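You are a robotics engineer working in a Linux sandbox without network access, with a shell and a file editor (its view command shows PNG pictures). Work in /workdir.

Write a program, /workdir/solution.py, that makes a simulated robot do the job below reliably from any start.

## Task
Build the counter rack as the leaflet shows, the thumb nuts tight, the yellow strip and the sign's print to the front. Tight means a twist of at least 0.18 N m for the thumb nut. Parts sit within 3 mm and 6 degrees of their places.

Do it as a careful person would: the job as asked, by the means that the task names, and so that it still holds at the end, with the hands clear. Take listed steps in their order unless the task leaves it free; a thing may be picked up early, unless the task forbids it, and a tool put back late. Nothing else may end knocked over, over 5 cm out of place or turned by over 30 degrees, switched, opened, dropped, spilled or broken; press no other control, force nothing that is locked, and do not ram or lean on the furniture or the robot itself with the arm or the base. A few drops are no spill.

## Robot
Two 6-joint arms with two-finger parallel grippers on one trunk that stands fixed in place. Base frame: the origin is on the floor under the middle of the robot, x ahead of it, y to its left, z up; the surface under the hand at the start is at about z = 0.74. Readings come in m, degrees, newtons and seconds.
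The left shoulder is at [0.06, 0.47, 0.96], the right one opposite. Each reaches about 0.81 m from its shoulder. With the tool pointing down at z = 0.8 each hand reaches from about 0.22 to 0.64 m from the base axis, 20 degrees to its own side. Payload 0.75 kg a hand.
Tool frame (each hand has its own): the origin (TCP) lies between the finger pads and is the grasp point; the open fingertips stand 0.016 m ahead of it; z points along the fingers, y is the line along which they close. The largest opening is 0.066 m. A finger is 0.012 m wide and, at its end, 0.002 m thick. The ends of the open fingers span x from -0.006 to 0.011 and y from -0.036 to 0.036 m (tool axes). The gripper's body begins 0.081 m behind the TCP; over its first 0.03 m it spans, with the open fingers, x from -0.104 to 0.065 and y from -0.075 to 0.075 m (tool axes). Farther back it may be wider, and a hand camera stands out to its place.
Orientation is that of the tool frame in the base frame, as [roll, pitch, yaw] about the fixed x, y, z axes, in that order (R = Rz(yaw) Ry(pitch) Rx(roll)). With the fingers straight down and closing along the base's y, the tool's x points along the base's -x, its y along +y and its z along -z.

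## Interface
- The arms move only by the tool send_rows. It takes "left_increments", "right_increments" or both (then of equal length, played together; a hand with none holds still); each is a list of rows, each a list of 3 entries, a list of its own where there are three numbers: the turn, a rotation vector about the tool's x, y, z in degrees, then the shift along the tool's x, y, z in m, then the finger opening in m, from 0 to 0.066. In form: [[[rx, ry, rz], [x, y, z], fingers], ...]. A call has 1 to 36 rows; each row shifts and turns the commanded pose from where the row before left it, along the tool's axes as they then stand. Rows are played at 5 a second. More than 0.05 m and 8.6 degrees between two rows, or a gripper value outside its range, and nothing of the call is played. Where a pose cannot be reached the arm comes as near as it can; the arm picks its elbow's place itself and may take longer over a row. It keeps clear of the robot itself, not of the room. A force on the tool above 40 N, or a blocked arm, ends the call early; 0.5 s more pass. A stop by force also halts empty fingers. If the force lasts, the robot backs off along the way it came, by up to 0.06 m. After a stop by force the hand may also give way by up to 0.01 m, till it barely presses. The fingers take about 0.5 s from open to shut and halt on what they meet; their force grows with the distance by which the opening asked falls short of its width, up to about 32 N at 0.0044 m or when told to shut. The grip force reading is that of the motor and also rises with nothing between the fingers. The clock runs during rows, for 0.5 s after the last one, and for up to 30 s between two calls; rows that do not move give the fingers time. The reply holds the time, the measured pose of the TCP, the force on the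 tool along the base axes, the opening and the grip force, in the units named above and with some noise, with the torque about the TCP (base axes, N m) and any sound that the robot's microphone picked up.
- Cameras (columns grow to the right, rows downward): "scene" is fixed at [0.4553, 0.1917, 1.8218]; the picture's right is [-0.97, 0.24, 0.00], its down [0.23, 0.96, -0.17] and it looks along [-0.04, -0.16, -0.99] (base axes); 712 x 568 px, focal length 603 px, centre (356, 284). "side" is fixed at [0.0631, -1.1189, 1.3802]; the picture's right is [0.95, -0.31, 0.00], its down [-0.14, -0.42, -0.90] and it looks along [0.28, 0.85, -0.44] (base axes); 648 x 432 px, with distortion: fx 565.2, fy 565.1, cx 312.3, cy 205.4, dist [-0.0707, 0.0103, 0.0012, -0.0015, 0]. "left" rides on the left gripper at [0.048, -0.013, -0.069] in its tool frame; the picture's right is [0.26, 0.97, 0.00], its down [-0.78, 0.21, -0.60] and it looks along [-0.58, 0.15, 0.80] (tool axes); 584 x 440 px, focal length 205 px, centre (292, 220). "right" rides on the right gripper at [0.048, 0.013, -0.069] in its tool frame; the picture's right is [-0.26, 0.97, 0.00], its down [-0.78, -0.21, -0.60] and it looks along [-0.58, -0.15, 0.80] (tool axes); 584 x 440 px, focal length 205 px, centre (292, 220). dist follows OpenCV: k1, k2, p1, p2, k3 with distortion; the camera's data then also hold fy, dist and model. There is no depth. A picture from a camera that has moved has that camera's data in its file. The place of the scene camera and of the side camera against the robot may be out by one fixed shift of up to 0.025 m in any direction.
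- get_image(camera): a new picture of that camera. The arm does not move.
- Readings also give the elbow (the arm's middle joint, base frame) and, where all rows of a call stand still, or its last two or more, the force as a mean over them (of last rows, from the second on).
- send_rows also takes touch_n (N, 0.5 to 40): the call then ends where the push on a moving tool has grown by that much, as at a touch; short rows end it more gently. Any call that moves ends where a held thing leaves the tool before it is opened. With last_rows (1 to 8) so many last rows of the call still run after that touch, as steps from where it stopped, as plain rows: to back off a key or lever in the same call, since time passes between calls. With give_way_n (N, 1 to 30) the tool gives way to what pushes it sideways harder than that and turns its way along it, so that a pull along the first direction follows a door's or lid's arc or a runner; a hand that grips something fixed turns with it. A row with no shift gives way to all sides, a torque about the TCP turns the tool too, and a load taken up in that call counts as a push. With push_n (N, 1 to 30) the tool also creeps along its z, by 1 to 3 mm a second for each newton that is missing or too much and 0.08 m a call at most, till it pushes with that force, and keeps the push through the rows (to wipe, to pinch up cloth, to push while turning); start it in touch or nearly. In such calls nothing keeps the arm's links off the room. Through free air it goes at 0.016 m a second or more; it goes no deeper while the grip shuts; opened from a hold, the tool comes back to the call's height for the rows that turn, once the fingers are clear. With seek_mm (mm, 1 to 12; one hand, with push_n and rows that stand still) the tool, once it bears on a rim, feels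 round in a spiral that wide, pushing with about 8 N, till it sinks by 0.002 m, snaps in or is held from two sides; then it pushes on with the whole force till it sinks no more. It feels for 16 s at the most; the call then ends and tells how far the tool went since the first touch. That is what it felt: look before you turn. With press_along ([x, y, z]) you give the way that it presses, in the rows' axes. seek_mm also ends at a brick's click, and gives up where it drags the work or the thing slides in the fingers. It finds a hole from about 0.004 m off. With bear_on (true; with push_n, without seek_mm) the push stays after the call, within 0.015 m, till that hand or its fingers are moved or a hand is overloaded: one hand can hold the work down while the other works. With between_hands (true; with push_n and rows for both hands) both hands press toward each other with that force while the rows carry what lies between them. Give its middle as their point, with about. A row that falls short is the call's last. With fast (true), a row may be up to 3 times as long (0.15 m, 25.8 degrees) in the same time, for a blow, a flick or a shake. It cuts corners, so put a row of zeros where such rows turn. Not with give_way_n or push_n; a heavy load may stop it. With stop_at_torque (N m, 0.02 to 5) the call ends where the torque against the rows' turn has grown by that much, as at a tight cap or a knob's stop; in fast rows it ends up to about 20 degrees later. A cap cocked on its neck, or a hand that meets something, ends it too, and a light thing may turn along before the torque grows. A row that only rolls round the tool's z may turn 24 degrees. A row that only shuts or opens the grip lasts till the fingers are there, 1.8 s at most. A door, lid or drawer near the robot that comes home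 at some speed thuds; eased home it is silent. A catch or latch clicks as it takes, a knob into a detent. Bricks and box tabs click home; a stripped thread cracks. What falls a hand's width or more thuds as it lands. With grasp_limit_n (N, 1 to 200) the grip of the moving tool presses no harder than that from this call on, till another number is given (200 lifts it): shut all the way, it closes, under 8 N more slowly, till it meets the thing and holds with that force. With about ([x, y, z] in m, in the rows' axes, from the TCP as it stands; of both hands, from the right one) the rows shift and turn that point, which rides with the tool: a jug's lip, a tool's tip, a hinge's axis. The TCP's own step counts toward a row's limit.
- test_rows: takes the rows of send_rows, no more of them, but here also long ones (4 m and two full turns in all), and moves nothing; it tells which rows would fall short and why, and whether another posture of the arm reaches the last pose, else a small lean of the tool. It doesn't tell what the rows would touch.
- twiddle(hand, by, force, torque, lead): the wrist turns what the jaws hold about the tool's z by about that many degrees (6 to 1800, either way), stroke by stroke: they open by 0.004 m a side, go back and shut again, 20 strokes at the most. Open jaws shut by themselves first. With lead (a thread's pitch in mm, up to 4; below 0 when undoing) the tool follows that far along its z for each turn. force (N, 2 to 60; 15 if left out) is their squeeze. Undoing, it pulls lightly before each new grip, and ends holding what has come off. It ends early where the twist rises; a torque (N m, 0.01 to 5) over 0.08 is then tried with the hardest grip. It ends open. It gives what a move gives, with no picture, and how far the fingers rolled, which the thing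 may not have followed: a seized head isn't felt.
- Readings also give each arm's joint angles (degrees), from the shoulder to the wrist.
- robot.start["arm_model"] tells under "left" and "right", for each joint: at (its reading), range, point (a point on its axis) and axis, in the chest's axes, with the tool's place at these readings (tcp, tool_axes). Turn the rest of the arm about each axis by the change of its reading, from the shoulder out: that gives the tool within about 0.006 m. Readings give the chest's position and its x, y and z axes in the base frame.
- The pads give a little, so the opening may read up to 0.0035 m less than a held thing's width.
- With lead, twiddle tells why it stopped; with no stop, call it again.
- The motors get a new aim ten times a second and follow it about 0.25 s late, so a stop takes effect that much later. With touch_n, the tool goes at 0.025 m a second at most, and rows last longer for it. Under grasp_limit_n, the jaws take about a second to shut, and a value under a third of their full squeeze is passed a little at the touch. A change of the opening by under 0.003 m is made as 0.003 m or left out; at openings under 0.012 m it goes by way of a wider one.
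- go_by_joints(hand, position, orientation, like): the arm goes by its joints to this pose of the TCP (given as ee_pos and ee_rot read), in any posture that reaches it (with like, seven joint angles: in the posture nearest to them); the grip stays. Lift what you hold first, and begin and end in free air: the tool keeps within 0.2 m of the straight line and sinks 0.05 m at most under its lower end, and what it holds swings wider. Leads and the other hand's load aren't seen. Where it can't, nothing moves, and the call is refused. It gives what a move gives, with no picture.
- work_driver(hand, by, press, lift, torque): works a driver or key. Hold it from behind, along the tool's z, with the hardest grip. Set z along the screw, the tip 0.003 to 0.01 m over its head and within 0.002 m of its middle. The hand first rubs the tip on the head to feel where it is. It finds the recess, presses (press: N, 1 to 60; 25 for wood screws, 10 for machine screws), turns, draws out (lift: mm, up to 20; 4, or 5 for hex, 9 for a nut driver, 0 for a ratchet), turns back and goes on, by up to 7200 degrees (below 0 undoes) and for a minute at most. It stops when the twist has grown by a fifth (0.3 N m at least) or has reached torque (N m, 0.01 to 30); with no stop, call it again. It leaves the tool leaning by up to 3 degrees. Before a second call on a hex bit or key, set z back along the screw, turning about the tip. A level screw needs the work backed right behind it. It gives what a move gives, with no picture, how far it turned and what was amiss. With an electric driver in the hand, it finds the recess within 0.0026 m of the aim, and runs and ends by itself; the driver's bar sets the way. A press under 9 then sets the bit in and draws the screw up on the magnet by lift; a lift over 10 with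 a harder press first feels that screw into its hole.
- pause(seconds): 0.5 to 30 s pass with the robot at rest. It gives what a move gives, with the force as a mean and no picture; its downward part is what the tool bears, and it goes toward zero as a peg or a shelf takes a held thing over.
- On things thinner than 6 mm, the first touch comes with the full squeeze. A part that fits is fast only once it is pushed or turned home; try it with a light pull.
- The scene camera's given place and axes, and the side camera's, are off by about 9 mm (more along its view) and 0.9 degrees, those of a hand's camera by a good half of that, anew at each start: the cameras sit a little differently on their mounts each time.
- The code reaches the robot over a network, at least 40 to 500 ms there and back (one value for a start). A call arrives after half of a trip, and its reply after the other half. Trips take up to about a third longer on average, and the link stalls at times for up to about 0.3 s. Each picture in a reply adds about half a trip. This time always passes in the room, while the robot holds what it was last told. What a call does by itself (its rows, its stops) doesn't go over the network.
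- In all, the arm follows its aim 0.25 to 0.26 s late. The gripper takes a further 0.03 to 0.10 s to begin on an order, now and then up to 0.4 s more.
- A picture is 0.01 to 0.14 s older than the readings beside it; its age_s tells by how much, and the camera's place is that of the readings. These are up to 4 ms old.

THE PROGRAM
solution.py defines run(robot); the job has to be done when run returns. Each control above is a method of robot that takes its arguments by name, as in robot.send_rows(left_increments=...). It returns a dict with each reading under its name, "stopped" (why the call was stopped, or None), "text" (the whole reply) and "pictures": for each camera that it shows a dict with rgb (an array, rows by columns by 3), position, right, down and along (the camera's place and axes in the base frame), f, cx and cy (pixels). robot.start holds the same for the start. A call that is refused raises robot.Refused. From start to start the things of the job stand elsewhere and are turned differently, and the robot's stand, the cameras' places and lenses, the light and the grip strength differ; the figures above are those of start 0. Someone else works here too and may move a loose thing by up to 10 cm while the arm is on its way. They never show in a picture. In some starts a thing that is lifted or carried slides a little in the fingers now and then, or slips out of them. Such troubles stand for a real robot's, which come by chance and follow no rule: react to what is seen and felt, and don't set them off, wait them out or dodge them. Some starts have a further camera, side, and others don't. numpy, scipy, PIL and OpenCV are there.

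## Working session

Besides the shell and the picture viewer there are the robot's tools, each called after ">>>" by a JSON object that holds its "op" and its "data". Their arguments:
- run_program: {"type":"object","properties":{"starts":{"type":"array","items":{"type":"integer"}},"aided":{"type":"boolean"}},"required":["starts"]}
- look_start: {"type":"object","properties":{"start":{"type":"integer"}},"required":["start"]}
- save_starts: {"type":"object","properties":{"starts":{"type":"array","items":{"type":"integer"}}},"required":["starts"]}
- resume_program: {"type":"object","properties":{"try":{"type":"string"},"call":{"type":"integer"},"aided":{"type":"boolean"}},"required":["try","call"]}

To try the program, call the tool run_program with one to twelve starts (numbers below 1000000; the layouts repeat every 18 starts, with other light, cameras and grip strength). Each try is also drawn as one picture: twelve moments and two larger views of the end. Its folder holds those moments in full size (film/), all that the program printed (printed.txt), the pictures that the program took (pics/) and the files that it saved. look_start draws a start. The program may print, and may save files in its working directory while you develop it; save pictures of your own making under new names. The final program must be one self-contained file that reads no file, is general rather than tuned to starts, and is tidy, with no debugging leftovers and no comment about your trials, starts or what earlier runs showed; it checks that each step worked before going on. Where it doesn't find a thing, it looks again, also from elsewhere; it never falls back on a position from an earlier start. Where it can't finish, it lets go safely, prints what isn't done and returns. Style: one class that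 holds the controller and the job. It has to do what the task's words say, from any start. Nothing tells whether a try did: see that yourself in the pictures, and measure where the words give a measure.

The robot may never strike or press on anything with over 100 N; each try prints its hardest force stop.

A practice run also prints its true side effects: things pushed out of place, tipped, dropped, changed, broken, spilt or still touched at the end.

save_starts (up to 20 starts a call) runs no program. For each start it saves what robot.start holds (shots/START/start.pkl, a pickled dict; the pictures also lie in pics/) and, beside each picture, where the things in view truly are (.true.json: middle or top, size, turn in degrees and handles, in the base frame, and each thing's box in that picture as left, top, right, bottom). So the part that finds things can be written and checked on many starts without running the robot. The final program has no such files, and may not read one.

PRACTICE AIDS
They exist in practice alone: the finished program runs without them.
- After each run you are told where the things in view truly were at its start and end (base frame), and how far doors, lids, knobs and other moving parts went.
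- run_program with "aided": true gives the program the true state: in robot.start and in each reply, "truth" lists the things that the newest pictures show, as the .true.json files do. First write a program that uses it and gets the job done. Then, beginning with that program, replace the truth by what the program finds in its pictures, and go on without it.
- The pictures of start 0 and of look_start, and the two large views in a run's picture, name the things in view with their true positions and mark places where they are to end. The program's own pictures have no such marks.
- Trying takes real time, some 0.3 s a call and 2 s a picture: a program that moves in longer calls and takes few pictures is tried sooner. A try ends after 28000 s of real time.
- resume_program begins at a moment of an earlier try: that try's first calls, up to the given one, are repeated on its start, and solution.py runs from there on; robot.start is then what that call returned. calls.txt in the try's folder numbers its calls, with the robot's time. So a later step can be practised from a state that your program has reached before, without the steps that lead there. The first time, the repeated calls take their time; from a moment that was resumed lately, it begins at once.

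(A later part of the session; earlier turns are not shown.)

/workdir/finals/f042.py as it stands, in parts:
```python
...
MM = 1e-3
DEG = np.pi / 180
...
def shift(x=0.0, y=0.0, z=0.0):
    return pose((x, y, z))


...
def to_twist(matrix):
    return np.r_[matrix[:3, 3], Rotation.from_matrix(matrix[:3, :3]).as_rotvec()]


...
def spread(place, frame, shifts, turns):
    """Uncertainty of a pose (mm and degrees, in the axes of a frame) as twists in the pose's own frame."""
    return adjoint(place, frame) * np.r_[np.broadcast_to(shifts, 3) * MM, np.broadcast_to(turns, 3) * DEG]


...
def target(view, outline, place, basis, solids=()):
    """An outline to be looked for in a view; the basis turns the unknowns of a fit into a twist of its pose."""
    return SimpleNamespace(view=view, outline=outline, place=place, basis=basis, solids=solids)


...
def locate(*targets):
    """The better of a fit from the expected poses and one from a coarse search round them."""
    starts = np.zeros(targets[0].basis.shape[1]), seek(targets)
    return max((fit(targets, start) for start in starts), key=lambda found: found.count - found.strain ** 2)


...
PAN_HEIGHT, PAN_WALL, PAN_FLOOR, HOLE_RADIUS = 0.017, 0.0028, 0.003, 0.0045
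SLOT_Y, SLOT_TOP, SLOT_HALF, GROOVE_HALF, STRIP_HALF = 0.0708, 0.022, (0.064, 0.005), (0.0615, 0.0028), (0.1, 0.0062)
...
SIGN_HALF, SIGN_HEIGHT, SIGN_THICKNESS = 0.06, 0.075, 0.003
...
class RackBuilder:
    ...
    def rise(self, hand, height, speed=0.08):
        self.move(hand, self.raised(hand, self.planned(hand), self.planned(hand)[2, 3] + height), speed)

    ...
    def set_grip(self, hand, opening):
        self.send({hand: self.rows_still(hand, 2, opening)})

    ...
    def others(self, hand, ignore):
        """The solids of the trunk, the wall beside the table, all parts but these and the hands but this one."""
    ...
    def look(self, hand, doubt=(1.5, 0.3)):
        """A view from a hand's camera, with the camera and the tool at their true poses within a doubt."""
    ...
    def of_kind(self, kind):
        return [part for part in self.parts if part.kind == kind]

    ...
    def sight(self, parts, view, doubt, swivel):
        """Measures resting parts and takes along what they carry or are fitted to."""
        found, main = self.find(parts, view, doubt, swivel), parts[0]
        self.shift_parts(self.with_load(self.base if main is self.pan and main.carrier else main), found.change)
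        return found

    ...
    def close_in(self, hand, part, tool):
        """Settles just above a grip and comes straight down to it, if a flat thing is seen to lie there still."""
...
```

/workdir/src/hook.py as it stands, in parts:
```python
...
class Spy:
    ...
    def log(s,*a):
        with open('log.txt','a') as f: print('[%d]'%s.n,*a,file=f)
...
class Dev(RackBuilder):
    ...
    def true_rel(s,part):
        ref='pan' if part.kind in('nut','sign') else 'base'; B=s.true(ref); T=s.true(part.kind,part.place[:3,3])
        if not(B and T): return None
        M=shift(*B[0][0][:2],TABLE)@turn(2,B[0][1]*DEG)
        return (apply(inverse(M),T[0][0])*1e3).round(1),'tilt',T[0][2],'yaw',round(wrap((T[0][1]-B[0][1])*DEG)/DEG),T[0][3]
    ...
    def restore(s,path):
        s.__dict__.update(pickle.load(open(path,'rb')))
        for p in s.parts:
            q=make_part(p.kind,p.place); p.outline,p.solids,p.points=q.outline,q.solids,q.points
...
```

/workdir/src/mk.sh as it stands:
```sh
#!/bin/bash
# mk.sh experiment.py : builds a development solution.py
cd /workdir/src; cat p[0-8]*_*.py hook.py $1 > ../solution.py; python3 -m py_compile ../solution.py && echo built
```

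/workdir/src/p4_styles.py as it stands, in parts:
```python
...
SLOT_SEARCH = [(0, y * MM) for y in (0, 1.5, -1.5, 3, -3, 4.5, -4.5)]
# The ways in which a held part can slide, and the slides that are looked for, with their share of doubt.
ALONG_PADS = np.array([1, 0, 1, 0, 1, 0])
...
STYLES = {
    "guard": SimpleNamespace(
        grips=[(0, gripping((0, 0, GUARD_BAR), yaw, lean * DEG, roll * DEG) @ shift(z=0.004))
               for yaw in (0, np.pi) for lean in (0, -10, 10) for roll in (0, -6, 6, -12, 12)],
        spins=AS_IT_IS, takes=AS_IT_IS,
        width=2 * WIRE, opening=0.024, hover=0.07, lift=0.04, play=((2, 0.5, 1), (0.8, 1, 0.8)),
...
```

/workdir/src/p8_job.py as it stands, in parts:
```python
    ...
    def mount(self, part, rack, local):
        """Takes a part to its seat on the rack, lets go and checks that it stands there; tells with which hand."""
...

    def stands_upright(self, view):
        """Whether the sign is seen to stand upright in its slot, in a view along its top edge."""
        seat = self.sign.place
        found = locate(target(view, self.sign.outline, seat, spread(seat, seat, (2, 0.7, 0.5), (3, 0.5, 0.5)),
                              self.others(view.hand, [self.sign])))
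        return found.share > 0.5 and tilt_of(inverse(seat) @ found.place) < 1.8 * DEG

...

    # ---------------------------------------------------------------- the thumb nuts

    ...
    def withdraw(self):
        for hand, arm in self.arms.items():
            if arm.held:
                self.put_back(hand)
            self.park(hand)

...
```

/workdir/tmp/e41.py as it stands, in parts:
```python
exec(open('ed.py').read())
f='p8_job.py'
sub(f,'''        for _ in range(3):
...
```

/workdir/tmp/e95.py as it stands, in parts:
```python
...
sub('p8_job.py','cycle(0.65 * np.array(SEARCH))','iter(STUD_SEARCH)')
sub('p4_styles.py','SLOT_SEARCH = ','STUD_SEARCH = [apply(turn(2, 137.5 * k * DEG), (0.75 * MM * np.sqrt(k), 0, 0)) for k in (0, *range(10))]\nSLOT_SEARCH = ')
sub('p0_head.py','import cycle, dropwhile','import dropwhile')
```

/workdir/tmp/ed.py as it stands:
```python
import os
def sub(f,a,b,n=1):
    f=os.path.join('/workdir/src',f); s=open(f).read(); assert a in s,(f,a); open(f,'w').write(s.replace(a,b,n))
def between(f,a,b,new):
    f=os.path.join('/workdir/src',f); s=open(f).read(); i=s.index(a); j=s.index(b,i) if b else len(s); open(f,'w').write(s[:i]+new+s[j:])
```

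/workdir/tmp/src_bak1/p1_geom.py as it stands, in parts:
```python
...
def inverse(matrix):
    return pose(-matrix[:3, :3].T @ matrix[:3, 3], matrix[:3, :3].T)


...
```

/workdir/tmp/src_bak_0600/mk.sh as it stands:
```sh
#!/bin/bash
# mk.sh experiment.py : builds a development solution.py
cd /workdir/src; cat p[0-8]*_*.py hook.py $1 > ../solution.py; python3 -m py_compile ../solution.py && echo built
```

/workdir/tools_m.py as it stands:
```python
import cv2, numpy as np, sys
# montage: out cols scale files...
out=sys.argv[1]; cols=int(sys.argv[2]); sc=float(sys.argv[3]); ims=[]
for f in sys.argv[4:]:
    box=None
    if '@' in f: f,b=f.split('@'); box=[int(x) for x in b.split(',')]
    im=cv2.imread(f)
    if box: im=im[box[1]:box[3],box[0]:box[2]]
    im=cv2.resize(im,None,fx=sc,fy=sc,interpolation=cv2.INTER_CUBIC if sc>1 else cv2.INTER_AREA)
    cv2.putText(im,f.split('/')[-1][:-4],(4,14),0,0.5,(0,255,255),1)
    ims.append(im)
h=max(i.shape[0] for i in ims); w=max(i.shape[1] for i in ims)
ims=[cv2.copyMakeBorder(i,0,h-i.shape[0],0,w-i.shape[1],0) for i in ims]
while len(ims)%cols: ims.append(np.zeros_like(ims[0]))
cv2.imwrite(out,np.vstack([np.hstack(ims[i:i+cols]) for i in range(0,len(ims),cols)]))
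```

>>> {"op": "run_program", "data": {"starts": [212,213,214,215,216,217,218,219,220,221,222,223], "aided": false}}

```text
start 212: the program ran to its end; ended at 2003 s after 750 calls; force stops 0; side effects: none; picture: runs/042_start212/film.png
truly, at the start (base frame, m): rack base middle [0.488, 0.13, 0.759], turned -90.0 degrees; top pan middle [0.421, 0.465, 0.751], turned -87.0 degrees; rack post middle [0.533, -0.071, 0.819], turned -90.0 degrees; rack post middle [0.533, -0.127, 0.819], turned -90.0 degrees; rack post middle [0.533, -0.183, 0.819], turned -90.0 degrees; rack post middle [0.533, -0.239, 0.819], turned -90.0 degrees; wire guard middle [0.554, 0.407, 0.779], turned -93.0 degrees; price sign middle [0.607, 0.404, 0.787], turned -93.0 degrees; thumb nut middle [0.45, -0.048, 0.765], turned 50.0 degrees; thumb nut middle [0.448, -0.127, 0.765], turned 90.0 degrees; thumb nut middle [0.448, -0.183, 0.765], turned 90.0 degrees; thumb nut middle [0.448, -0.239, 0.765], turned 90.0 degrees; sign board middle [0.579, 0.406, 0.757], turned -93.0 degrees
truly, at the end (base frame, m): rack base middle [0.349, 0.098, 0.759], turned -89.0 degrees; top pan middle [0.35, 0.098, 0.892], turned -90.0 degrees; rack post middle [0.395, 0.194, 0.825], turned 131.0 degrees; rack post middle [0.3, 0.192, 0.825], turned -9.0 degrees; rack post middle [0.399, 0.005, 0.825], turned -109.0 degrees; rack post middle [0.302, 0.003, 0.825], turned -67.0 degrees; wire guard middle [0.281, 0.097, 0.785], turned -89.0 degrees; price sign middle [0.421, 0.099, 0.921], turned -89.0 degrees; thumb nut middle [0.301, 0.192, 0.899], turned -159.0 degrees; thumb nut middle [0.395, 0.194, 0.899], turned 18.0 degrees; thumb nut middle [0.302, 0.003, 0.899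], turned 149.0 degrees; thumb nut middle [0.399, 0.005, 0.899], turned 71.0 degrees
the top pan: the pan has been moved
The rack is built.

start 213: the program ran to its end; ended at 1725 s after 698 calls; force stops 0; side effects: none; picture: runs/042_start213/film.png
truly, at the start (base frame, m): rack base middle [0.459, 0.051, 0.759], turned -90.0 degrees; top pan middle [0.4, 0.39, 0.751], turned -98.0 degrees; rack post middle [0.533, -0.171, 0.819], turned -90.0 degrees; rack post middle [0.533, -0.227, 0.819], turned -90.0 degrees; rack post middle [0.533, -0.283, 0.819], turned -90.0 degrees; rack post middle [0.533, -0.339, 0.819], turned -90.0 degrees; wire guard middle [0.549, 0.312, 0.779], turned -91.0 degrees; price sign middle [0.602, 0.311, 0.787], turned -91.0 degrees; thumb nut middle [0.448, -0.171, 0.765], turned 90.0 degrees; thumb nut middle [0.448, -0.227, 0.765], turned 90.0 degrees; thumb nut middle [0.462, -0.292, 0.765], turned 34.0 degrees; thumb nut middle [0.448, -0.339, 0.765], turned 90.0 degrees; post board middle [0.488, -0.255, 0.752], turned -90.0 degrees; sign board middle [0.574, 0.312, 0.757], turned -91.0 degrees
truly, at the end (base frame, m): rack base middle [0.396, 0.014, 0.759], turned -90.0 degrees; top pan middle [0.397, 0.012, 0.892], turned -89.0 degrees; rack post middle [0.443, 0.109, 0.825], turned -4.0 degrees; rack post middle [0.348, 0.108, 0.825], turned -26.0 degrees; rack post middle [0.445, -0.08, 0.825], turned -143.0 degrees; rack post middle [0.348, -0.082, 0.825], turned -17.0 degrees; wire guard middle [0.328, 0.013, 0.785], turned -90.0 degrees; price sign middle [0.467, 0.014, 0.921], turned -89.0 degrees; thumb nut middle [0.348, 0.108, 0.899], turned -105.0 degrees; thumb nut middle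 [0.443, 0.109, 0.899], turned 155.0 degrees; thumb nut middle [0.348, -0.083, 0.899], turned 103.0 degrees; thumb nut middle [0.445, -0.08, 0.899], turned 73.0 degrees
the base: the base isn't where it was
The rack is built.

start 214: the program ran to its end; ended at 1616 s after 664 calls; force stops 0; side effects: none; picture: runs/042_start214/film.png
truly, at the start (base frame, m): rack base middle [0.488, 0.03, 0.759], turned -90.0 degrees; top pan middle [0.401, 0.394, 0.751], turned -91.0 degrees; rack post middle [0.533, -0.171, 0.819], turned -90.0 degrees; rack post middle [0.533, -0.227, 0.819], turned -90.0 degrees; rack post middle [0.533, -0.283, 0.819], turned -90.0 degrees; rack post middle [0.533, -0.339, 0.819], turned -90.0 degrees; wire guard middle [0.555, 0.31, 0.779], turned -90.0 degrees; price sign middle [0.608, 0.31, 0.787], turned -90.0 degrees; thumb nut middle [0.448, -0.171, 0.765], turned 90.0 degrees; thumb nut middle [0.459, -0.217, 0.765], turned -172.0 degrees; thumb nut middle [0.457, -0.284, 0.765], turned 144.0 degrees; thumb nut middle [0.448, -0.339, 0.765], turned 90.0 degrees; sign board middle [0.58, 0.31, 0.757], turned -90.0 degrees
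truly, at the end (base frame, m): rack base middle [0.398, 0.009, 0.759], turned -92.0 degrees; top pan middle [0.398, 0.008, 0.892], turned -92.0 degrees; rack post middle [0.448, 0.103, 0.825], turned -8.0 degrees; rack post middle [0.353, 0.106, 0.825], turned -26.0 degrees; rack post middle [0.443, -0.088, 0.825], turned -104.0 degrees; rack post middle [0.346, -0.085, 0.825], turned -122.0 degrees; wire guard middle [0.33, 0.011, 0.785], turned -92.0 degrees; price sign middle [0.469, 0.005, 0.921], turned -91.0 degrees; thumb nut middle [0.346, -0.085, 0.899], turned -3.0 degrees; thumb nut middle [0.448, 0.103, 0.899], turned 118.0 degrees; thumb nut middle [0.353, 0.106, 0.899], turned 37.0 degrees; thumb nut middle [0.443, -0.088, 0.899], turned 95.0 degrees
The rack is built.

start 215: the program ran to its end; ended at 1443 s after 627 calls; force stops 0; side effects: none; picture: runs/042_start215/film.png
truly, at the start (base frame, m): rack base middle [0.488, 0.03, 0.759], turned -90.0 degrees; top pan middle [0.416, 0.344, 0.751], turned -88.0 degrees; rack post middle [0.523, -0.179, 0.819], turned -91.0 degrees; rack post middle [0.523, -0.235, 0.819], turned -91.0 degrees; rack post middle [0.522, -0.291, 0.819], turned -91.0 degrees; rack post middle [0.522, -0.347, 0.819], turned -91.0 degrees; wire guard middle [0.581, 0.381, 0.779], turned -111.0 degrees; price sign middle [0.631, 0.361, 0.787], turned -111.0 degrees; thumb nut middle [0.427, -0.185, 0.765], turned -128.0 degrees; thumb nut middle [0.438, -0.234, 0.765], turned 89.0 degrees; thumb nut middle [0.437, -0.29, 0.765], turned 89.0 degrees; thumb nut middle [0.437, -0.346, 0.765], turned 89.0 degrees; post board middle [0.478, -0.262, 0.752], turned -91.0 degrees; sign board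 middle [0.605, 0.372, 0.757], turned -111.0 degrees
truly, at the end (base frame, m): rack base middle [0.398, 0.005, 0.759], turned -90.0 degrees; top pan middle [0.398, 0.004, 0.892], turned -90.0 degrees; rack post middle [0.446, 0.099, 0.825], turned -3.0 degrees; rack post middle [0.351, 0.1, 0.825], turned -18.0 degrees; rack post middle [0.445, -0.09, 0.825], turned -159.0 degrees; rack post middle [0.349, -0.089, 0.825], turned -86.0 degrees; wire guard middle [0.33, 0.005, 0.785], turned -90.0 degrees; price sign middle [0.468, 0.004, 0.921], turned -90.0 degrees; thumb nut middle [0.445, -0.09, 0.899], turned 156.0 degrees; thumb nut middle [0.446, 0.099, 0.899], turned 24.0 degrees; thumb nut middle [0.351, 0.1, 0.899], turned -81.0 degrees; thumb nut middle [0.349, -0.089, 0.899], turned 119.0 degrees
The rack is built.

start 216: the program ran to its end; ended at 1919 s after 739 calls; force stops 0; side effects: none; picture: runs/042_start216/film.png
truly, at the start (base frame, m): rack base middle [0.438, 0.03, 0.759], turned -90.0 degrees; top pan middle [0.345, 0.331, 0.751], turned 97.0 degrees; rack post middle [0.483, -0.171, 0.819], turned -90.0 degrees; rack post middle [0.483, -0.227, 0.819], turned -90.0 degrees; rack post middle [0.483, -0.283, 0.819], turned -90.0 degrees; rack post middle [0.483, -0.339, 0.819], turned -90.0 degrees; wire guard middle [0.502, 0.315, 0.779], turned -97.0 degrees; price sign middle [0.554, 0.308, 0.787], turned -97.0 degrees; thumb nut middle [0.377, -0.127, 0.757], turned -148.0 degrees; thumb nut middle [0.398, -0.227, 0.765], turned 90.0 degrees; thumb nut middle [0.398, -0.283, 0.765], turned 90.0 degrees; thumb nut middle [0.359, -0.423, 0.755], turned 85.0 degrees; post board middle [0.438,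 -0.255, 0.752], turned -90.0 degrees
truly, at the end (base frame, m): rack base middle [0.402, 0.017, 0.759], turned -95.0 degrees; top pan middle [0.402, 0.015, 0.892], turned -95.0 degrees; rack post middle [0.457, 0.108, 0.825], turned 7.0 degrees; rack post middle [0.362, 0.115, 0.825], turned -34.0 degrees; rack post middle [0.443, -0.082, 0.825], turned -101.0 degrees; rack post middle [0.346, -0.073, 0.825], turned -42.0 degrees; wire guard middle [0.335, 0.023, 0.785], turned -95.0 degrees; price sign middle [0.474, 0.009, 0.921], turned -95.0 degrees; thumb nut middle [0.346, -0.073, 0.899], turned -122.0 degrees; thumb nut middle [0.457, 0.108, 0.899], turned 81.0 degrees; thumb nut middle [0.362, 0.115, 0.899], turned -78.0 degrees; thumb nut middle [0.443, -0.082, 0.899], turned -156.0 degrees
the sign: it stands in its slot, but may lean there
The rack is built.

start 217: the program ran to its end; ended at 1457 s after 639 calls; force stops 0; side effects: none; picture: runs/042_start217/film.png
truly, at the start (base frame, m): rack base middle [0.488, 0.03, 0.759], turned -90.0 degrees; top pan middle [0.409, 0.32, 0.751], turned -104.0 degrees; rack post middle [0.533, -0.171, 0.819], turned -90.0 degrees; rack post middle [0.533, -0.227, 0.819], turned -90.0 degrees; rack post middle [0.533, -0.283, 0.819], turned -90.0 degrees; rack post middle [0.533, -0.339, 0.819], turned -90.0 degrees; wire guard middle [0.558, 0.31, 0.779], turned -90.0 degrees; price sign middle [0.611, 0.31, 0.787], turned -90.0 degrees; thumb nut middle [0.468, -0.172, 0.765], turned -110.0 degrees; thumb nut middle [0.464, -0.222, 0.765], turned 63.0 degrees; thumb nut middle [0.448, -0.283, 0.765], turned 90.0 degrees; thumb nut middle [0.448, -0.339, 0.765], turned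 90.0 degrees; post board middle [0.488, -0.255, 0.752], turned -90.0 degrees
truly, at the end (base frame, m): rack base middle [0.413, 0.008, 0.759], turned -91.0 degrees; top pan middle [0.412, 0.007, 0.892], turned -90.0 degrees; rack post middle [0.462, 0.103, 0.825], turned 0.0 degrees; rack post middle [0.367, 0.104, 0.825], turned -25.0 degrees; rack post middle [0.459, -0.087, 0.825], turned 132.0 degrees; rack post middle [0.363, -0.086, 0.825], turned -70.0 degrees; wire guard middle [0.345, 0.01, 0.785], turned -91.0 degrees; price sign middle [0.483, 0.006, 0.921], turned -90.0 degrees; thumb nut middle [0.459, -0.087, 0.899], turned 105.0 degrees; thumb nut middle [0.462, 0.103, 0.899], turned -18.0 degrees; thumb nut middle [0.367, 0.104, 0.899], turned -75.0 degrees; thumb nut middle [0.363, -0.086, 0.899], turned 153.0 degrees
The rack is built.

start 218: the program ran to its end; ended at 1684 s after 680 calls; force stops 0; side effects: none; picture: runs/042_start218/film.png
truly, at the start (base frame, m): rack base middle [0.468, 0.025, 0.759], turned 90.0 degrees; top pan middle [0.458, 0.314, 0.751], turned -104.0 degrees; rack post middle [0.582, -0.176, 0.819], turned -90.0 degrees; rack post middle [0.582, -0.232, 0.819], turned -90.0 degrees; rack post middle [0.582, -0.287, 0.819], turned -90.0 degrees; rack post middle [0.581, -0.343, 0.819], turned -90.0 degrees; wire guard middle [0.619, 0.36, 0.779], turned -94.0 degrees; price sign middle [0.672, 0.356, 0.787], turned -94.0 degrees; thumb nut middle [0.515, -0.172, 0.765], turned 161.0 degrees; thumb nut middle [0.497, -0.231, 0.765], turned 90.0 degrees; thumb nut middle [0.504, -0.28, 0.765], turned -108.0 degrees; thumb nut middle [0.503, -0.358, 0.765], turned -37.0 degrees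; post board middle [0.537, -0.259, 0.752], turned -90.0 degrees
truly, at the end (base frame, m): rack base middle [0.413, 0.01, 0.759], turned -90.0 degrees; top pan middle [0.413, 0.008, 0.892], turned -90.0 degrees; rack post middle [0.46, 0.104, 0.825], turned -21.0 degrees; rack post middle [0.366, 0.105, 0.825], turned -22.0 degrees; rack post middle [0.46, -0.086, 0.825], turned -68.0 degrees; rack post middle [0.364, -0.085, 0.825], turned -21.0 degrees; wire guard middle [0.344, 0.01, 0.785], turned -90.0 degrees; price sign middle [0.483, 0.007, 0.921], turned -90.0 degrees; thumb nut middle [0.46, -0.086, 0.899], turned -1.0 degrees; thumb nut middle [0.46, 0.104, 0.899], turned 61.0 degrees; thumb nut middle [0.366, 0.105, 0.899], turned 97.0 degrees; thumb nut middle [0.364, -0.085, 0.899], turned 55.0 degrees
The rack is built.

start 219: the program ran to its end; ended at 1632 s after 650 calls; force stops 0; side effects: none; picture: runs/042_start219/film.png
truly, at the start (base frame, m): rack base middle [0.488, 0.03, 0.759], turned -90.0 degrees; top pan middle [0.4, 0.32, 0.751], turned 94.0 degrees; rack post middle [0.526, -0.17, 0.819], turned -92.0 degrees; rack post middle [0.524, -0.226, 0.819], turned -92.0 degrees; rack post middle [0.522, -0.282, 0.819], turned -92.0 degrees; rack post middle [0.52, -0.338, 0.819], turned -92.0 degrees; wire guard middle [0.567, 0.357, 0.779], turned -97.0 degrees; price sign middle [0.619, 0.35, 0.787], turned -97.0 degrees; thumb nut middle [0.423, -0.15, 0.765], turned 180.0 degrees; thumb nut middle [0.439, -0.223, 0.765], turned 88.0 degrees; thumb nut middle [0.437, -0.279, 0.765], turned 88.0 degrees; thumb nut middle [0.435, -0.335, 0.765], turned 88.0 degrees; post board middle [0.478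, -0.253, 0.752], turned -92.0 degrees
truly, at the end (base frame, m): rack base middle [0.391, 0.017, 0.759], turned -91.0 degrees; top pan middle [0.39, 0.016, 0.892], turned -91.0 degrees; rack post middle [0.439, 0.112, 0.825], turned -5.0 degrees; rack post middle [0.344, 0.112, 0.825], turned -31.0 degrees; rack post middle [0.438, -0.079, 0.825], turned -96.0 degrees; rack post middle [0.341, -0.077, 0.825], turned -112.0 degrees; wire guard middle [0.323, 0.018, 0.785], turned -91.0 degrees; price sign middle [0.461, 0.015, 0.921], turned -91.0 degrees; thumb nut middle [0.438, -0.079, 0.899], turned 138.0 degrees; thumb nut middle [0.439, 0.112, 0.899], turned 15.0 degrees; thumb nut middle [0.344, 0.112, 0.899], turned -100.0 degrees; thumb nut middle [0.341, -0.077, 0.899], turned 78.0 degrees
The rack is built.

start 220: the program ran to its end; ended at 1551 s after 623 calls; force stops 0; side effects: none; picture: runs/042_start220/film.png
truly, at the start (base frame, m): rack base middle [0.355, 0.11, 0.759], turned -88.0 degrees; top pan middle [0.331, 0.383, 0.751], turned -93.0 degrees; rack post middle [0.433, -0.121, 0.819], turned -90.0 degrees; rack post middle [0.433, -0.177, 0.819], turned -90.0 degrees; rack post middle [0.433, -0.233, 0.819], turned -90.0 degrees; rack post middle [0.433, -0.289, 0.819], turned -90.0 degrees; wire guard middle [0.488, 0.434, 0.779], turned -100.0 degrees; price sign middle [0.54, 0.425, 0.787], turned -100.0 degrees; thumb nut middle [0.357, -0.111, 0.765], turned 81.0 degrees; thumb nut middle [0.365, -0.184, 0.765], turned 111.0 degrees; thumb nut middle [0.348, -0.233, 0.765], turned 90.0 degrees; thumb nut middle [0.348, -0.289, 0.765], turned 90.0 degrees; post board middle [0.388, -0.205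, 0.752], turned -90.0 degrees; sign board middle [0.513, 0.43, 0.757], turned -100.0 degrees; counter rack leaflet middle [0.698, 0.08, 0.873], turned -90.0 degrees
truly, at the end (base frame, m): rack base middle [0.332, 0.074, 0.759], turned -89.0 degrees; top pan middle [0.332, 0.074, 0.892], turned -90.0 degrees; rack post middle [0.378, 0.169, 0.825], turned 118.0 degrees; rack post middle [0.283, 0.168, 0.825], turned 35.0 degrees; rack post middle [0.382, -0.021, 0.825], turned -128.0 degrees; rack post middle [0.285, -0.022, 0.825], turned -28.0 degrees; wire guard middle [0.264, 0.072, 0.785], turned -89.0 degrees; price sign middle [0.403, 0.074, 0.921], turned -90.0 degrees; thumb nut middle [0.285, -0.022, 0.899], turned -29.0 degrees; thumb nut middle [0.378, 0.169, 0.899], turned 104.0 degrees; thumb nut middle [0.283, 0.168, 0.899], turned 48.0 degrees; thumb nut middle [0.382, -0.021, 0.899], turned 71.0 degrees; sign board middle [0.515, 0.43, 0.757], turned -101.0 degrees
The rack is built.

start 221: the program ran to its end; ended at 1636 s after 639 calls; force stops 0; side effects: none; picture: runs/042_start221/film.png
truly, at the start (base frame, m): rack base middle [0.419, 0.039, 0.759], turned -113.0 degrees; top pan middle [0.402, 0.333, 0.751], turned -85.0 degrees; rack post middle [0.533, -0.171, 0.819], turned -90.0 degrees; rack post middle [0.533, -0.227, 0.819], turned -90.0 degrees; rack post middle [0.533, -0.283, 0.819], turned -90.0 degrees; rack post middle [0.533, -0.339, 0.819], turned -90.0 degrees; wire guard middle [0.553, 0.311, 0.779], turned -93.0 degrees; price sign middle [0.606, 0.308, 0.787], turned -93.0 degrees; thumb nut middle [0.463, -0.157, 0.765], turned -139.0 degrees; thumb nut middle [0.456, -0.222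, 0.765], turned 175.0 degrees; thumb nut middle [0.448, -0.283, 0.765], turned 90.0 degrees; thumb nut middle [0.46, -0.366, 0.765], turned 54.0 degrees; post board middle [0.488, -0.255, 0.752], turned -90.0 degrees
truly, at the end (base frame, m): rack base middle [0.395, 0.022, 0.759], turned -95.0 degrees; top pan middle [0.396, 0.021, 0.892], turned -95.0 degrees; rack post middle [0.451, 0.112, 0.825], turned -4.0 degrees; rack post middle [0.357, 0.121, 0.825], turned -14.0 degrees; rack post middle [0.434, -0.076, 0.825], turned 148.0 degrees; rack post middle [0.338, -0.068, 0.825], turned -50.0 degrees; wire guard middle [0.326, 0.028, 0.785], turned -95.0 degrees; price sign middle [0.466, 0.015, 0.921], turned -95.0 degrees; thumb nut middle [0.338, -0.068, 0.899], turned 140.0 degrees; thumb nut middle [0.451, 0.112, 0.899], turned 109.0 degrees; thumb nut middle [0.357, 0.12, 0.899], turned 91.0 degrees; thumb nut middle [0.434, -0.076, 0.899], turned 133.0 degrees
The rack is built.

start 222: the program ran to its end; ended at 1403 s after 614 calls; force stops 0; side effects: none; picture: runs/042_start222/film.png
truly, at the start (base frame, m): rack base middle [0.404, 0.092, 0.759], turned -91.0 degrees; top pan middle [0.359, 0.409, 0.751], turned -79.0 degrees; rack post middle [0.472, -0.122, 0.819], turned -87.0 degrees; rack post middle [0.476, -0.177, 0.819], turned -87.0 degrees; rack post middle [0.479, -0.233, 0.819], turned -87.0 degrees; rack post middle [0.482, -0.289, 0.819], turned -87.0 degrees; wire guard middle [0.522, 0.411, 0.779], turned -87.0 degrees; price sign middle [0.575, 0.414, 0.787], turned -87.0 degrees; thumb nut middle [0.388, -0.126, 0.765], turned 93.0 degrees; thumb nut middle [0.391, -0.182, 0.765], turned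 93.0 degrees; thumb nut middle [0.394, -0.238, 0.765], turned 93.0 degrees; thumb nut middle [0.417, -0.31, 0.765], turned -112.0 degrees; post board middle [0.432, -0.208, 0.752], turned -87.0 degrees
truly, at the end (base frame, m): rack base middle [0.341, 0.061, 0.759], turned -94.0 degrees; top pan middle [0.342, 0.061, 0.892], turned -94.0 degrees; rack post middle [0.395, 0.154, 0.825], turned -7.0 degrees; rack post middle [0.3, 0.16, 0.825], turned 19.0 degrees; rack post middle [0.384, -0.037, 0.825], turned -68.0 degrees; rack post middle [0.287, -0.031, 0.825], turned -51.0 degrees; wire guard middle [0.274, 0.066, 0.785], turned -94.0 degrees; price sign middle [0.413, 0.056, 0.921], turned -94.0 degrees; thumb nut middle [0.384, -0.037, 0.899], turned -68.0 degrees; thumb nut middle [0.395, 0.154, 0.899], turned 21.0 degrees; thumb nut middle [0.3, 0.16, 0.899], turned -69.0 degrees; thumb nut middle [0.287, -0.031, 0.899], turned -76.0 degrees
The rack is built.

start 223: the program ran to its end; ended at 1791 s after 680 calls; force stops 0; side effects: none; picture: runs/042_start223/film.png
truly, at the start (base frame, m): rack base middle [0.488, 0.08, 0.759], turned -90.0 degrees; top pan middle [0.391, 0.353, 0.751], turned -89.0 degrees; rack post middle [0.52, -0.119, 0.819], turned -87.0 degrees; rack post middle [0.523, -0.175, 0.819], turned -87.0 degrees; rack post middle [0.526, -0.23, 0.819], turned -87.0 degrees; rack post middle [0.528, -0.286, 0.819], turned -87.0 degrees; wire guard middle [0.587, 0.402, 0.779], turned -75.0 degrees; price sign middle [0.638, 0.416, 0.787], turned -75.0 degrees; thumb nut middle [0.435, -0.123, 0.765], turned 93.0 degrees; thumb nut middle [0.438, -0.179, 0.765], turned 93.0 degrees; thumb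 nut middle [0.457, -0.237, 0.765], turned 117.0 degrees; thumb nut middle [0.444, -0.291, 0.765], turned 93.0 degrees; sign board middle [0.611, 0.409, 0.757], turned -75.0 degrees
truly, at the end (base frame, m): rack base middle [0.358, 0.053, 0.759], turned -90.0 degrees; top pan middle [0.359, 0.052, 0.892], turned -89.0 degrees; rack post middle [0.405, 0.148, 0.825], turned -20.0 degrees; rack post middle [0.31, 0.148, 0.825], turned 6.0 degrees; rack post middle [0.406, -0.041, 0.825], turned -85.0 degrees; rack post middle [0.31, -0.042, 0.825], turned -19.0 degrees; wire guard middle [0.29, 0.052, 0.785], turned -90.0 degrees; price sign middle [0.43, 0.052, 0.921], turned -89.0 degrees; thumb nut middle [0.406, -0.041, 0.899], turned -62.0 degrees; thumb nut middle [0.405, 0.148, 0.899], turned -24.0 degrees; thumb nut middle [0.31, 0.148, 0.899], turned -149.0 degrees; thumb nut middle [0.31, -0.042, 0.899], turned 176.0 degrees
sorting the nuts: a nut isn't where it was
The rack is built.
```

```bash
cd /workdir; cmp solution.py finals/f042.py && echo same; cat > tmp/ck42.py <<'E'
import numpy as np
# start: base(x,y,yaw) pan(x,y,yaw) guard sign posts
D={212:((349,98,-89),(350,98,-90),(281,97),(421,99),[(395,194),(300,192),(399,5),(302,3)]),
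213:((396,14,-90),(397,12,-89),(328,13),(467,14),[(443,109),(348,108),(445,-80),(348,-82)]),
214:((398,9,-92),(398,8,-92),(330,11),(469,5),[(448,103),(353,106),(443,-88),(346,-85)]),
215:((398,5,-90),(398,4,-90),(330,5),(468,4),[(446,99),(351,100),(445,-90),(349,-89)]),
216:((402,17,-95),(402,15,-95),(335,23),(474,9),[(457,108),(362,115),(443,-82),(346,-73)]),
217:((413,8,-91),(412,7,-90),(345,10),(483,6),[(462,103),(367,104),(459,-87),(363,-86)]),
218:((413,10,-90),(413,8,-90),(344,10),(483,7),[(460,104),(366,105),(460,-86),(364,-85)]),
219:((391,17,-91),(390,16,-91),(323,18),(461,15),[(439,112),(344,112),(438,-79),(341,-77)]),
220:((332,74,-89),(332,74,-90),(264,72),(403,74),[(378,169),(283,168),(382,-21),(285,-22)]),
221:((395,22,-95),(396,21,-95),(326,28),(466,15),[(451,112),(357,121),(434,-76),(338,-68)]),
222:((341,61,-94),(342,61,-94),(274,66),(413,56),[(395,154),(300,160),(384,-37),(287,-31)]),
223:((358,53,-90),(359,52,-89),(290,52),(430,52),[(405,148),(310,148),(406,-41),(310,-42)])}
def loc(f,p):
    a=np.radians(f[2]); d=np.array(p[:2])-f[:2]; return np.array([d@[np.cos(a),np.sin(a)],d@[-np.sin(a),np.cos(a)]])
for k,(b,p,g,s,ps) in D.items():
    print(k,'pan %.1f'%np.hypot(*loc(b,p)),'guard %.1f'%np.hypot(*(loc(b,g)-(0,-68))),'sign/pan %.1f'%np.hypot(*(loc(p,s)-(0,70.8))),'sign/base %.1f'%np.hypot(*(loc(b,s)-(0,70.8))),'posts %.1f'%max(np.hypot(*(abs(loc(b,q))-(95,48))) for q in ps))
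E
python3 tmp/ck42.py; grep -n "^SOCKETS\|^PEGS\|SOCKETS *=\|PEGS *=" src/p3_parts.py; tail -32 runs/042_start216/calls.txt | tr '\n' ';'; ls runs/042_start216/pics/*.png | tail -10; for d in runs/042_*; do echo -n "$d "; tail -12 $d/calls.txt | awk '{printf "%s ", substr($4,1,3)}'; echo; done
```

```text
same
212 pan 1.0 guard 0.2 sign/pan 1.0 sign/base 1.2 posts 1.2
213 pan 2.2 guard 1.0 sign/pan 1.1 sign/base 0.2 posts 1.4
214 pan 1.0 guard 0.4 sign/pan 0.6 sign/base 1.5 posts 1.5
215 pan 1.0 guard 0.0 sign/pan 0.8 sign/base 1.3 posts 1.4
216 pan 2.0 guard 0.7 sign/pan 1.5 sign/base 2.3 posts 1.5
217 pan 1.4 guard 0.8 sign/pan 1.0 sign/base 1.1 posts 1.1
218 pan 2.0 guard 1.0 sign/pan 1.3 sign/base 3.1 posts 1.4
219 pan 1.4 guard 0.2 sign/pan 0.3 sign/base 1.1 posts 1.9
220 pan 0.0 guard 0.8 sign/pan 0.2 sign/base 1.3 posts 0.9
221 pan 1.4 guard 1.3 sign/pan 0.6 sign/base 1.0 posts 1.5
222 pan 1.0 guard 0.9 sign/pan 0.4 sign/base 1.4 posts 1.7
223 pan 1.4 guard 1.0 sign/pan 1.3 sign/base 1.6 posts 1.0
95:SOCKETS = [(x, y) for x in (-0.095, 0.095) for y in (0.048, -0.048)]
97:PEGS = [(-0.06, -0.068), (0.06, -0.068)]
708 1856.7 s send_rows;709 1858.1 s send_rows;710 1860.4 s send_rows;711 1860.7 s get_image;712 1862.0 s get_image;713 1864.8 s send_rows;714 1866.6 s send_rows;715 1868.1 s send_rows;716 1870.0 s send_rows;717 1872.2 s send_rows;718 1872.6 s get_image;719 1875.3 s send_rows;720 1877.2 s send_rows;721 1878.7 s send_rows;722 1880.1 s send_rows;723 1882.4 s send_rows;724 1882.7 s get_image;725 1885.5 s send_rows;726 1888.0 s send_rows;727 1890.4 s send_rows;728 1892.3 s send_rows;729 1893.7 s send_rows;730 1896.0 s send_rows;731 1898.3 s send_rows;732 1898.8 s get_image;733 1901.7 s send_rows;734 1903.5 s send_rows;735 1905.0 s send_rows;736 1906.8 s send_rows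;737 1909.1 s send_rows;738 1913.7 s send_rows;739 1919.2 s send_rows;runs/042_start216/pics/758_right.png
runs/042_start216/pics/761_left.png
runs/042_start216/pics/762_right.png
runs/042_start216/pics/767_left.png
runs/042_start216/pics/768_right.png
runs/042_start216/pics/773_right.png
runs/042_start216/pics/774_left.png
runs/042_start216/pics/780_left.png
runs/042_start216/pics/786_left.png
runs/042_start216/pics/794_left.png
runs/042_start212 sen sen sen get get sen sen sen get get sen sen 
runs/042_start213 get get sen sen sen sen sen sen sen get sen sen 
runs/042_start214 sen sen sen get get sen sen sen get get sen sen 
runs/042_start215 sen sen sen get get sen sen sen get get sen sen 
runs/042_start216 sen sen sen sen get sen sen sen sen sen sen sen 
runs/042_start217 sen sen sen get get sen sen sen get get sen sen 
runs/042_start218 sen sen sen get get sen sen sen get get sen sen 
runs/042_start219 sen sen sen get get sen sen sen get get sen sen 
runs/042_start220 sen sen sen get get sen sen sen get get sen sen 
runs/042_start221 sen sen sen get get sen sen sen get get sen sen 
runs/042_start222 sen sen sen get get sen sen sen get get sen sen 
runs/042_start223 sen sen sen get get sen sen sen get get sen sen 
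```

View /workdir/runs/042_start216/film.png

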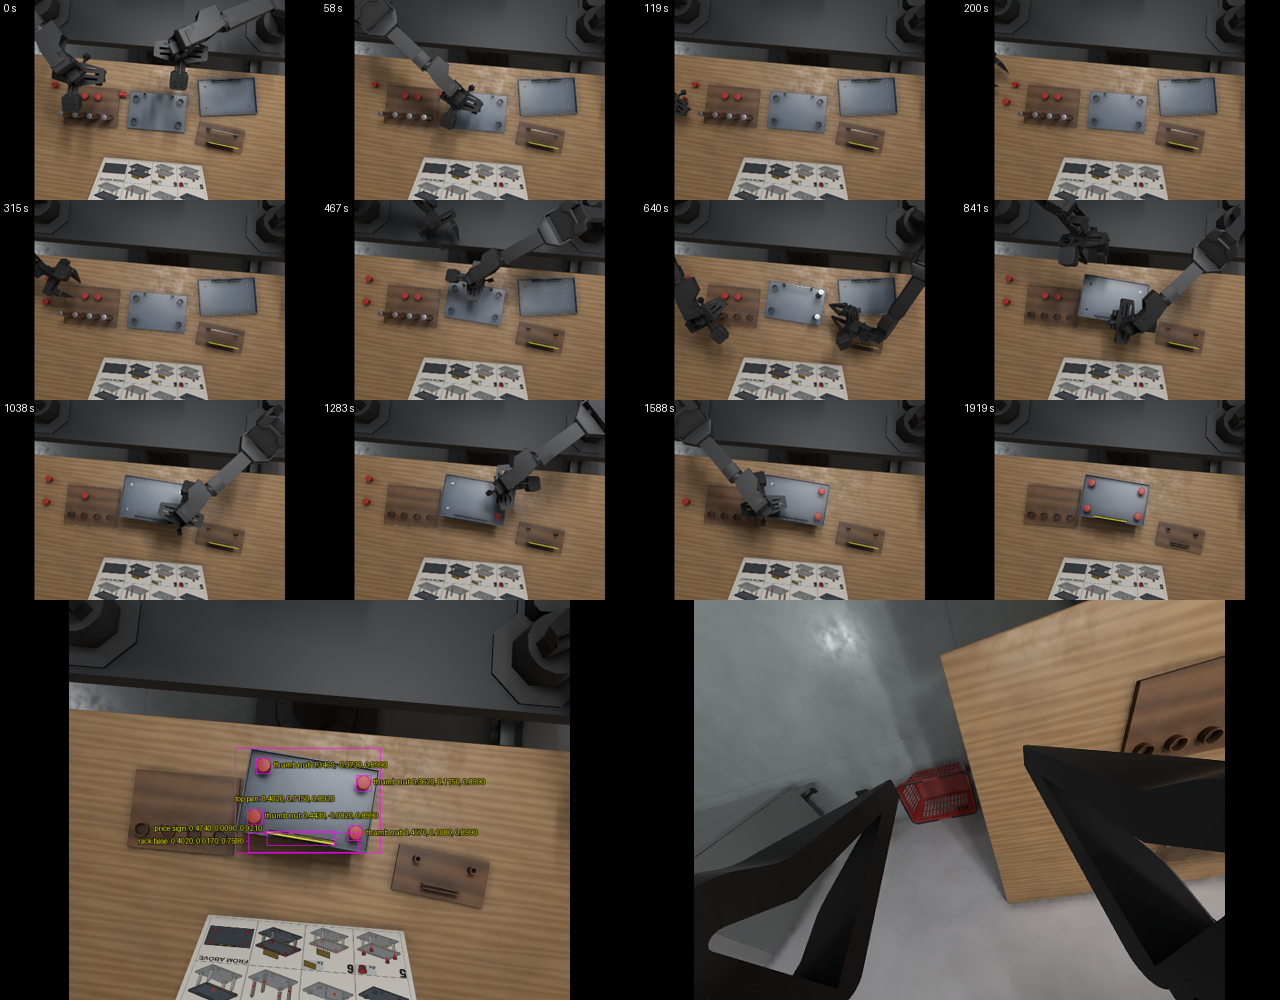

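```bash
cd /workdir; P=runs/042_start216/pics; python3 tools_m.py tmp/m216.png 2 1.1 $P/774_left.png $P/780_left.png $P/786_left.png $P/794_left.png; ls -la tmp/m216.png
```

```text
-rw-r--r-- 1 agent agent 1880881 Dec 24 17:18 tmp/m216.png
```

View /workdir/tmp/m216.png

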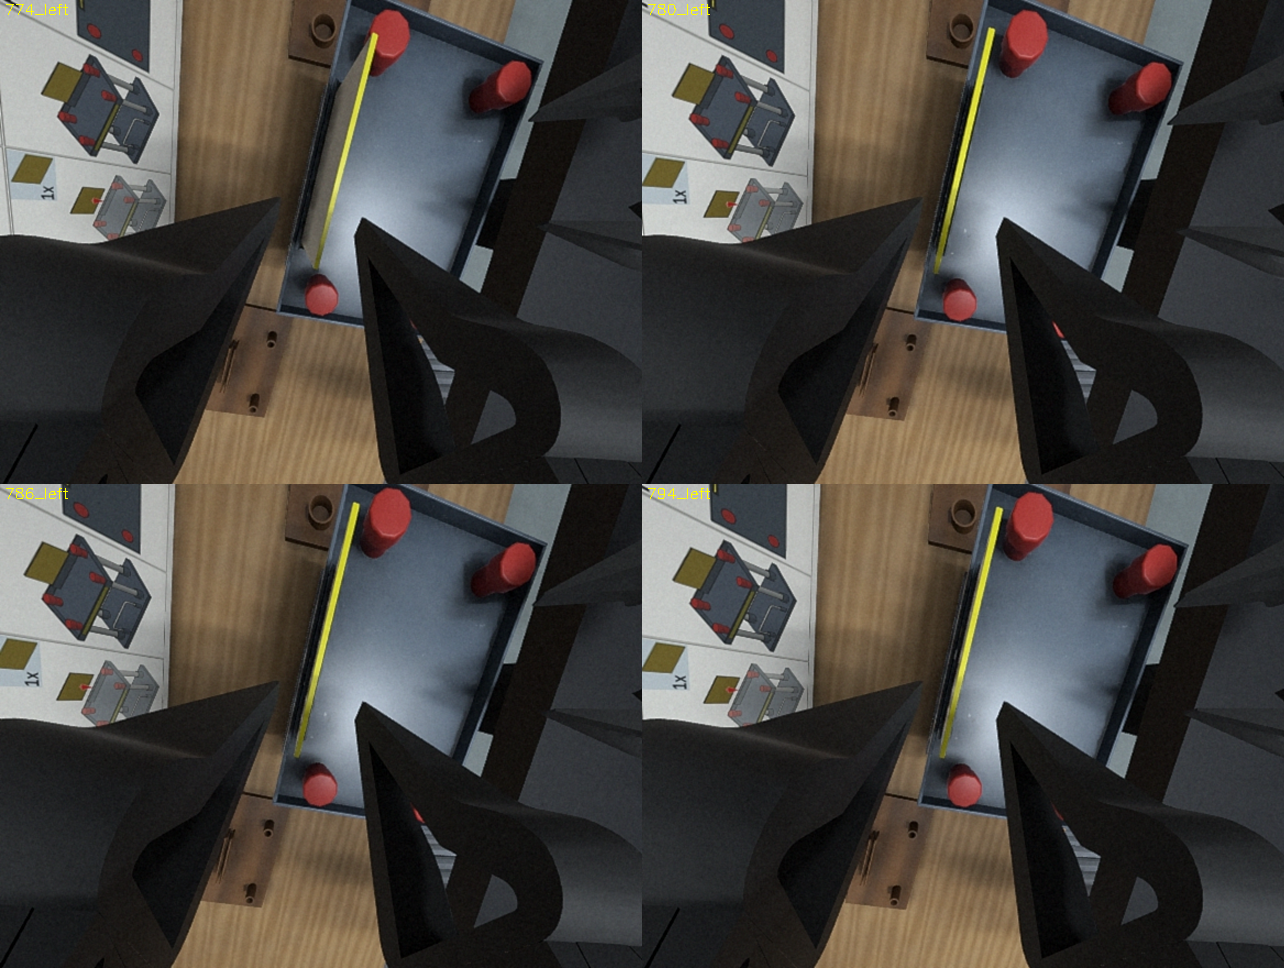

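```bash
cd /workdir/tmp; cat > e43.py <<'E'
exec(open('ed.py').read())
between('p8_job.py','    def stands_upright(self, view):','    # ---------------------------------------------------------------- the thumb nuts','''    def sign_lean(self, hand, rack):
        """How far the sign leans to the front in its slot, as the hand above it sees along its top edge."""
        view = self.look(hand)
        self.sight(rack, view, 3, 1)
        seat = self.sign.place
        found = locate(target(view, self.sign.outline, seat, spread(seat, seat, (2, 0.7, 0.5), (3, 0.5, 0.5)),
                              self.others(hand, [self.sign])))
        return to_twist(inverse(seat) @ found.place)[3]

    def fit_sign(self):
        """Stands the sign in its slot. If it tips as it is let go, nearly shut fingers nudge it upright.

        After a nudge that leaves it leaning, the next one is made a little farther to the other side.
        """
        rack, aside = [self.pan] + self.of_kind("nut"), 0
        hand = self.mount(self.sign, rack, shift(0, SLOT_Y, PAN_FLOOR))
        lean = self.sign_lean(hand, rack)
        for _ in range(5):
            if abs(lean) < SIGN_LEAN:
                break
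            self.close_in(hand, self.sign, self.sign.place @ shift(y=aside) @ inverse(self.arms[hand].hold))
            self.set_grip(hand, SIGN_THICKNESS + 2 * MM)
            self.set_grip(hand, STYLES["sign"].opening)
            self.rise(hand, 0.05)
            lean = self.sign_lean(hand, rack)
            aside += np.copysign(MM, lean)
        if abs(lean) >= SIGN_LEAN:
            print("the sign: it leans in its slot by %.0f degrees" % abs(lean / DEG))

''')
sub('p4_styles.py','''# The ways in which a held part can slide''','''# The lean up to which the sign counts as upright; beyond a little more it tips against the side of its slot.
SIGN_LEAN = 1.8 * DEG
# The ways in which a held part can slide''')
E
python3 e43.py; cd ..; cat > src/xe.py <<'E'
def experiment(s):
    s.restore('/workdir/runs/034_start42/ck_thesign.pkl')
    s.mount=lambda *a:'left'; hand='left'; arm=s.arms[hand]; hold=arm.hold.copy(); s.quiet=True
    up=s.sign_lean
    def judged(*a):
        r=up(*a); s.log('LEAN %.1f'%(r/DEG),s.true_rel(s.sign)[:3]); return r
    s.sign_lean=judged
    for bias,tip in ((2,0),(-2,-3),(0,3),(3,-3),(-3,3),(0,-3)):
        s.log('== bias',bias,'tip',tip)
        if tip:
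            s.close_in(hand,s.sign,s.sign.place@shift(y=tip*1.3*MM)@inverse(hold)); s.set_grip(hand,0.005); s.set_grip(hand,0.034); s.rise(hand,0.05)
        arm.hold=hold@shift(y=-bias*MM); s.fit_sign()
    s.withdraw()
E
bash src/mk.sh xe.py
```

```text
built
```

>>> {"op": "resume_program", "data": {"try": "034_start42", "call": 641, "aided": true}}

```text
start 42: the program ran to its end; ended at 1741 s after 84 calls; force stops 0; side effects: none; picture: runs/043_start42/film.png
truly, at the start (base frame, m): rack base middle [0.404, 0.092, 0.759], turned -91.0 degrees; top pan middle [0.359, 0.409, 0.751], turned -79.0 degrees; rack post middle [0.472, -0.122, 0.819], turned -87.0 degrees; rack post middle [0.476, -0.177, 0.819], turned -87.0 degrees; rack post middle [0.479, -0.233, 0.819], turned -87.0 degrees; rack post middle [0.482, -0.289, 0.819], turned -87.0 degrees; wire guard middle [0.522, 0.411, 0.779], turned -87.0 degrees; price sign middle [0.575, 0.414, 0.787], turned -87.0 degrees; thumb nut middle [0.388, -0.126, 0.765], turned 93.0 degrees; thumb nut middle [0.391, -0.182, 0.765], turned 93.0 degrees; thumb nut middle [0.394, -0.238, 0.765], turned 93.0 degrees; thumb nut middle [0.417, -0.31, 0.765], turned -112.0 degrees; post board middle [0.432, -0.208, 0.752], turned -87.0 degrees; sign board middle [0.547, 0.413, 0.757], turned -87.0 degrees; counter rack leaflet middle [0.748, 0.08, 0.873], turned -90.0 degrees
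truly, at the end (base frame, m): rack base middle [0.341, 0.061, 0.759], turned -94.0 degrees; top pan middle [0.34, 0.061, 0.892], turned -93.0 degrees; rack post middle [0.394, 0.153, 0.825], turned 7.0 degrees; rack post middle [0.3, 0.159, 0.825], turned -15.0 degrees; rack post middle [0.382, -0.037, 0.825], turned -104.0 degrees; rack post middle [0.287, -0.03, 0.825], turned -123.0 degrees; wire guard middle [0.273, 0.065, 0.785], turned -94.0 degrees; price sign middle [0.411, 0.057, 0.921], turned -93.0 degrees; thumb nut middle [0.287, -0.03, 0.899], turned -18.0 degrees; thumb nut middle [0.394, 0.153, 0.899], turned 161.0 degrees; thumb nut middle [0.3, 0.159, 0.899], turned 34.0 degrees; thumb nut middle [0.382, -0.037, 0.899], turned -145.0 degrees
real 176 cpu 9 calls 84
```

```bash
cd /workdir; cp finals/f042.py solution.py; grep -v settle runs/043_start42/log.txt | sed 's/array//' | cut -c1-150
```

```text
[0] == bias 2 tip 0
[1] LEAN -5.2 (([  0.2,  72.1, 181. ]), 'tilt', 5)
[9] LEAN 1.1 (([ -0.7,  71.1, 181. ]), 'tilt', 0)
[9] == bias -2 tip -3
[17] LEAN 5.2 (([ -0.6,  68.1, 181. ]), 'tilt', 5)
[24] LEAN 5.2 (([ -0.6,  68.1, 181. ]), 'tilt', 5)
[30] LEAN 5.3 (([ -0.6,  68.1, 181. ]), 'tilt', 5)
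[36] LEAN 0.9 (([  0.2,  72.1, 181. ]), 'tilt', 0)
[36] == bias 0 tip 3
[43] LEAN -1.2 (([  0.2,  73.1, 181. ]), 'tilt', 5)
[43] == bias 3 tip -3
[51] LEAN 3.7 (([ -0.6,  69.1, 181. ]), 'tilt', 3)
[59] LEAN 1.3 (([  0.3,  71.1, 181. ]), 'tilt', 0)
[59] == bias -3 tip 3
[66] LEAN -0.8 (([  0.2,  73.1, 181. ]), 'tilt', 3)
[66] == bias 0 tip -3
[75] LEAN 5.6 (([ -0.6,  68.1, 181. ]), 'tilt', 5)
[82] LEAN 1.3 (([  0.3,  71.1, 181. ]), 'tilt', 0)
```

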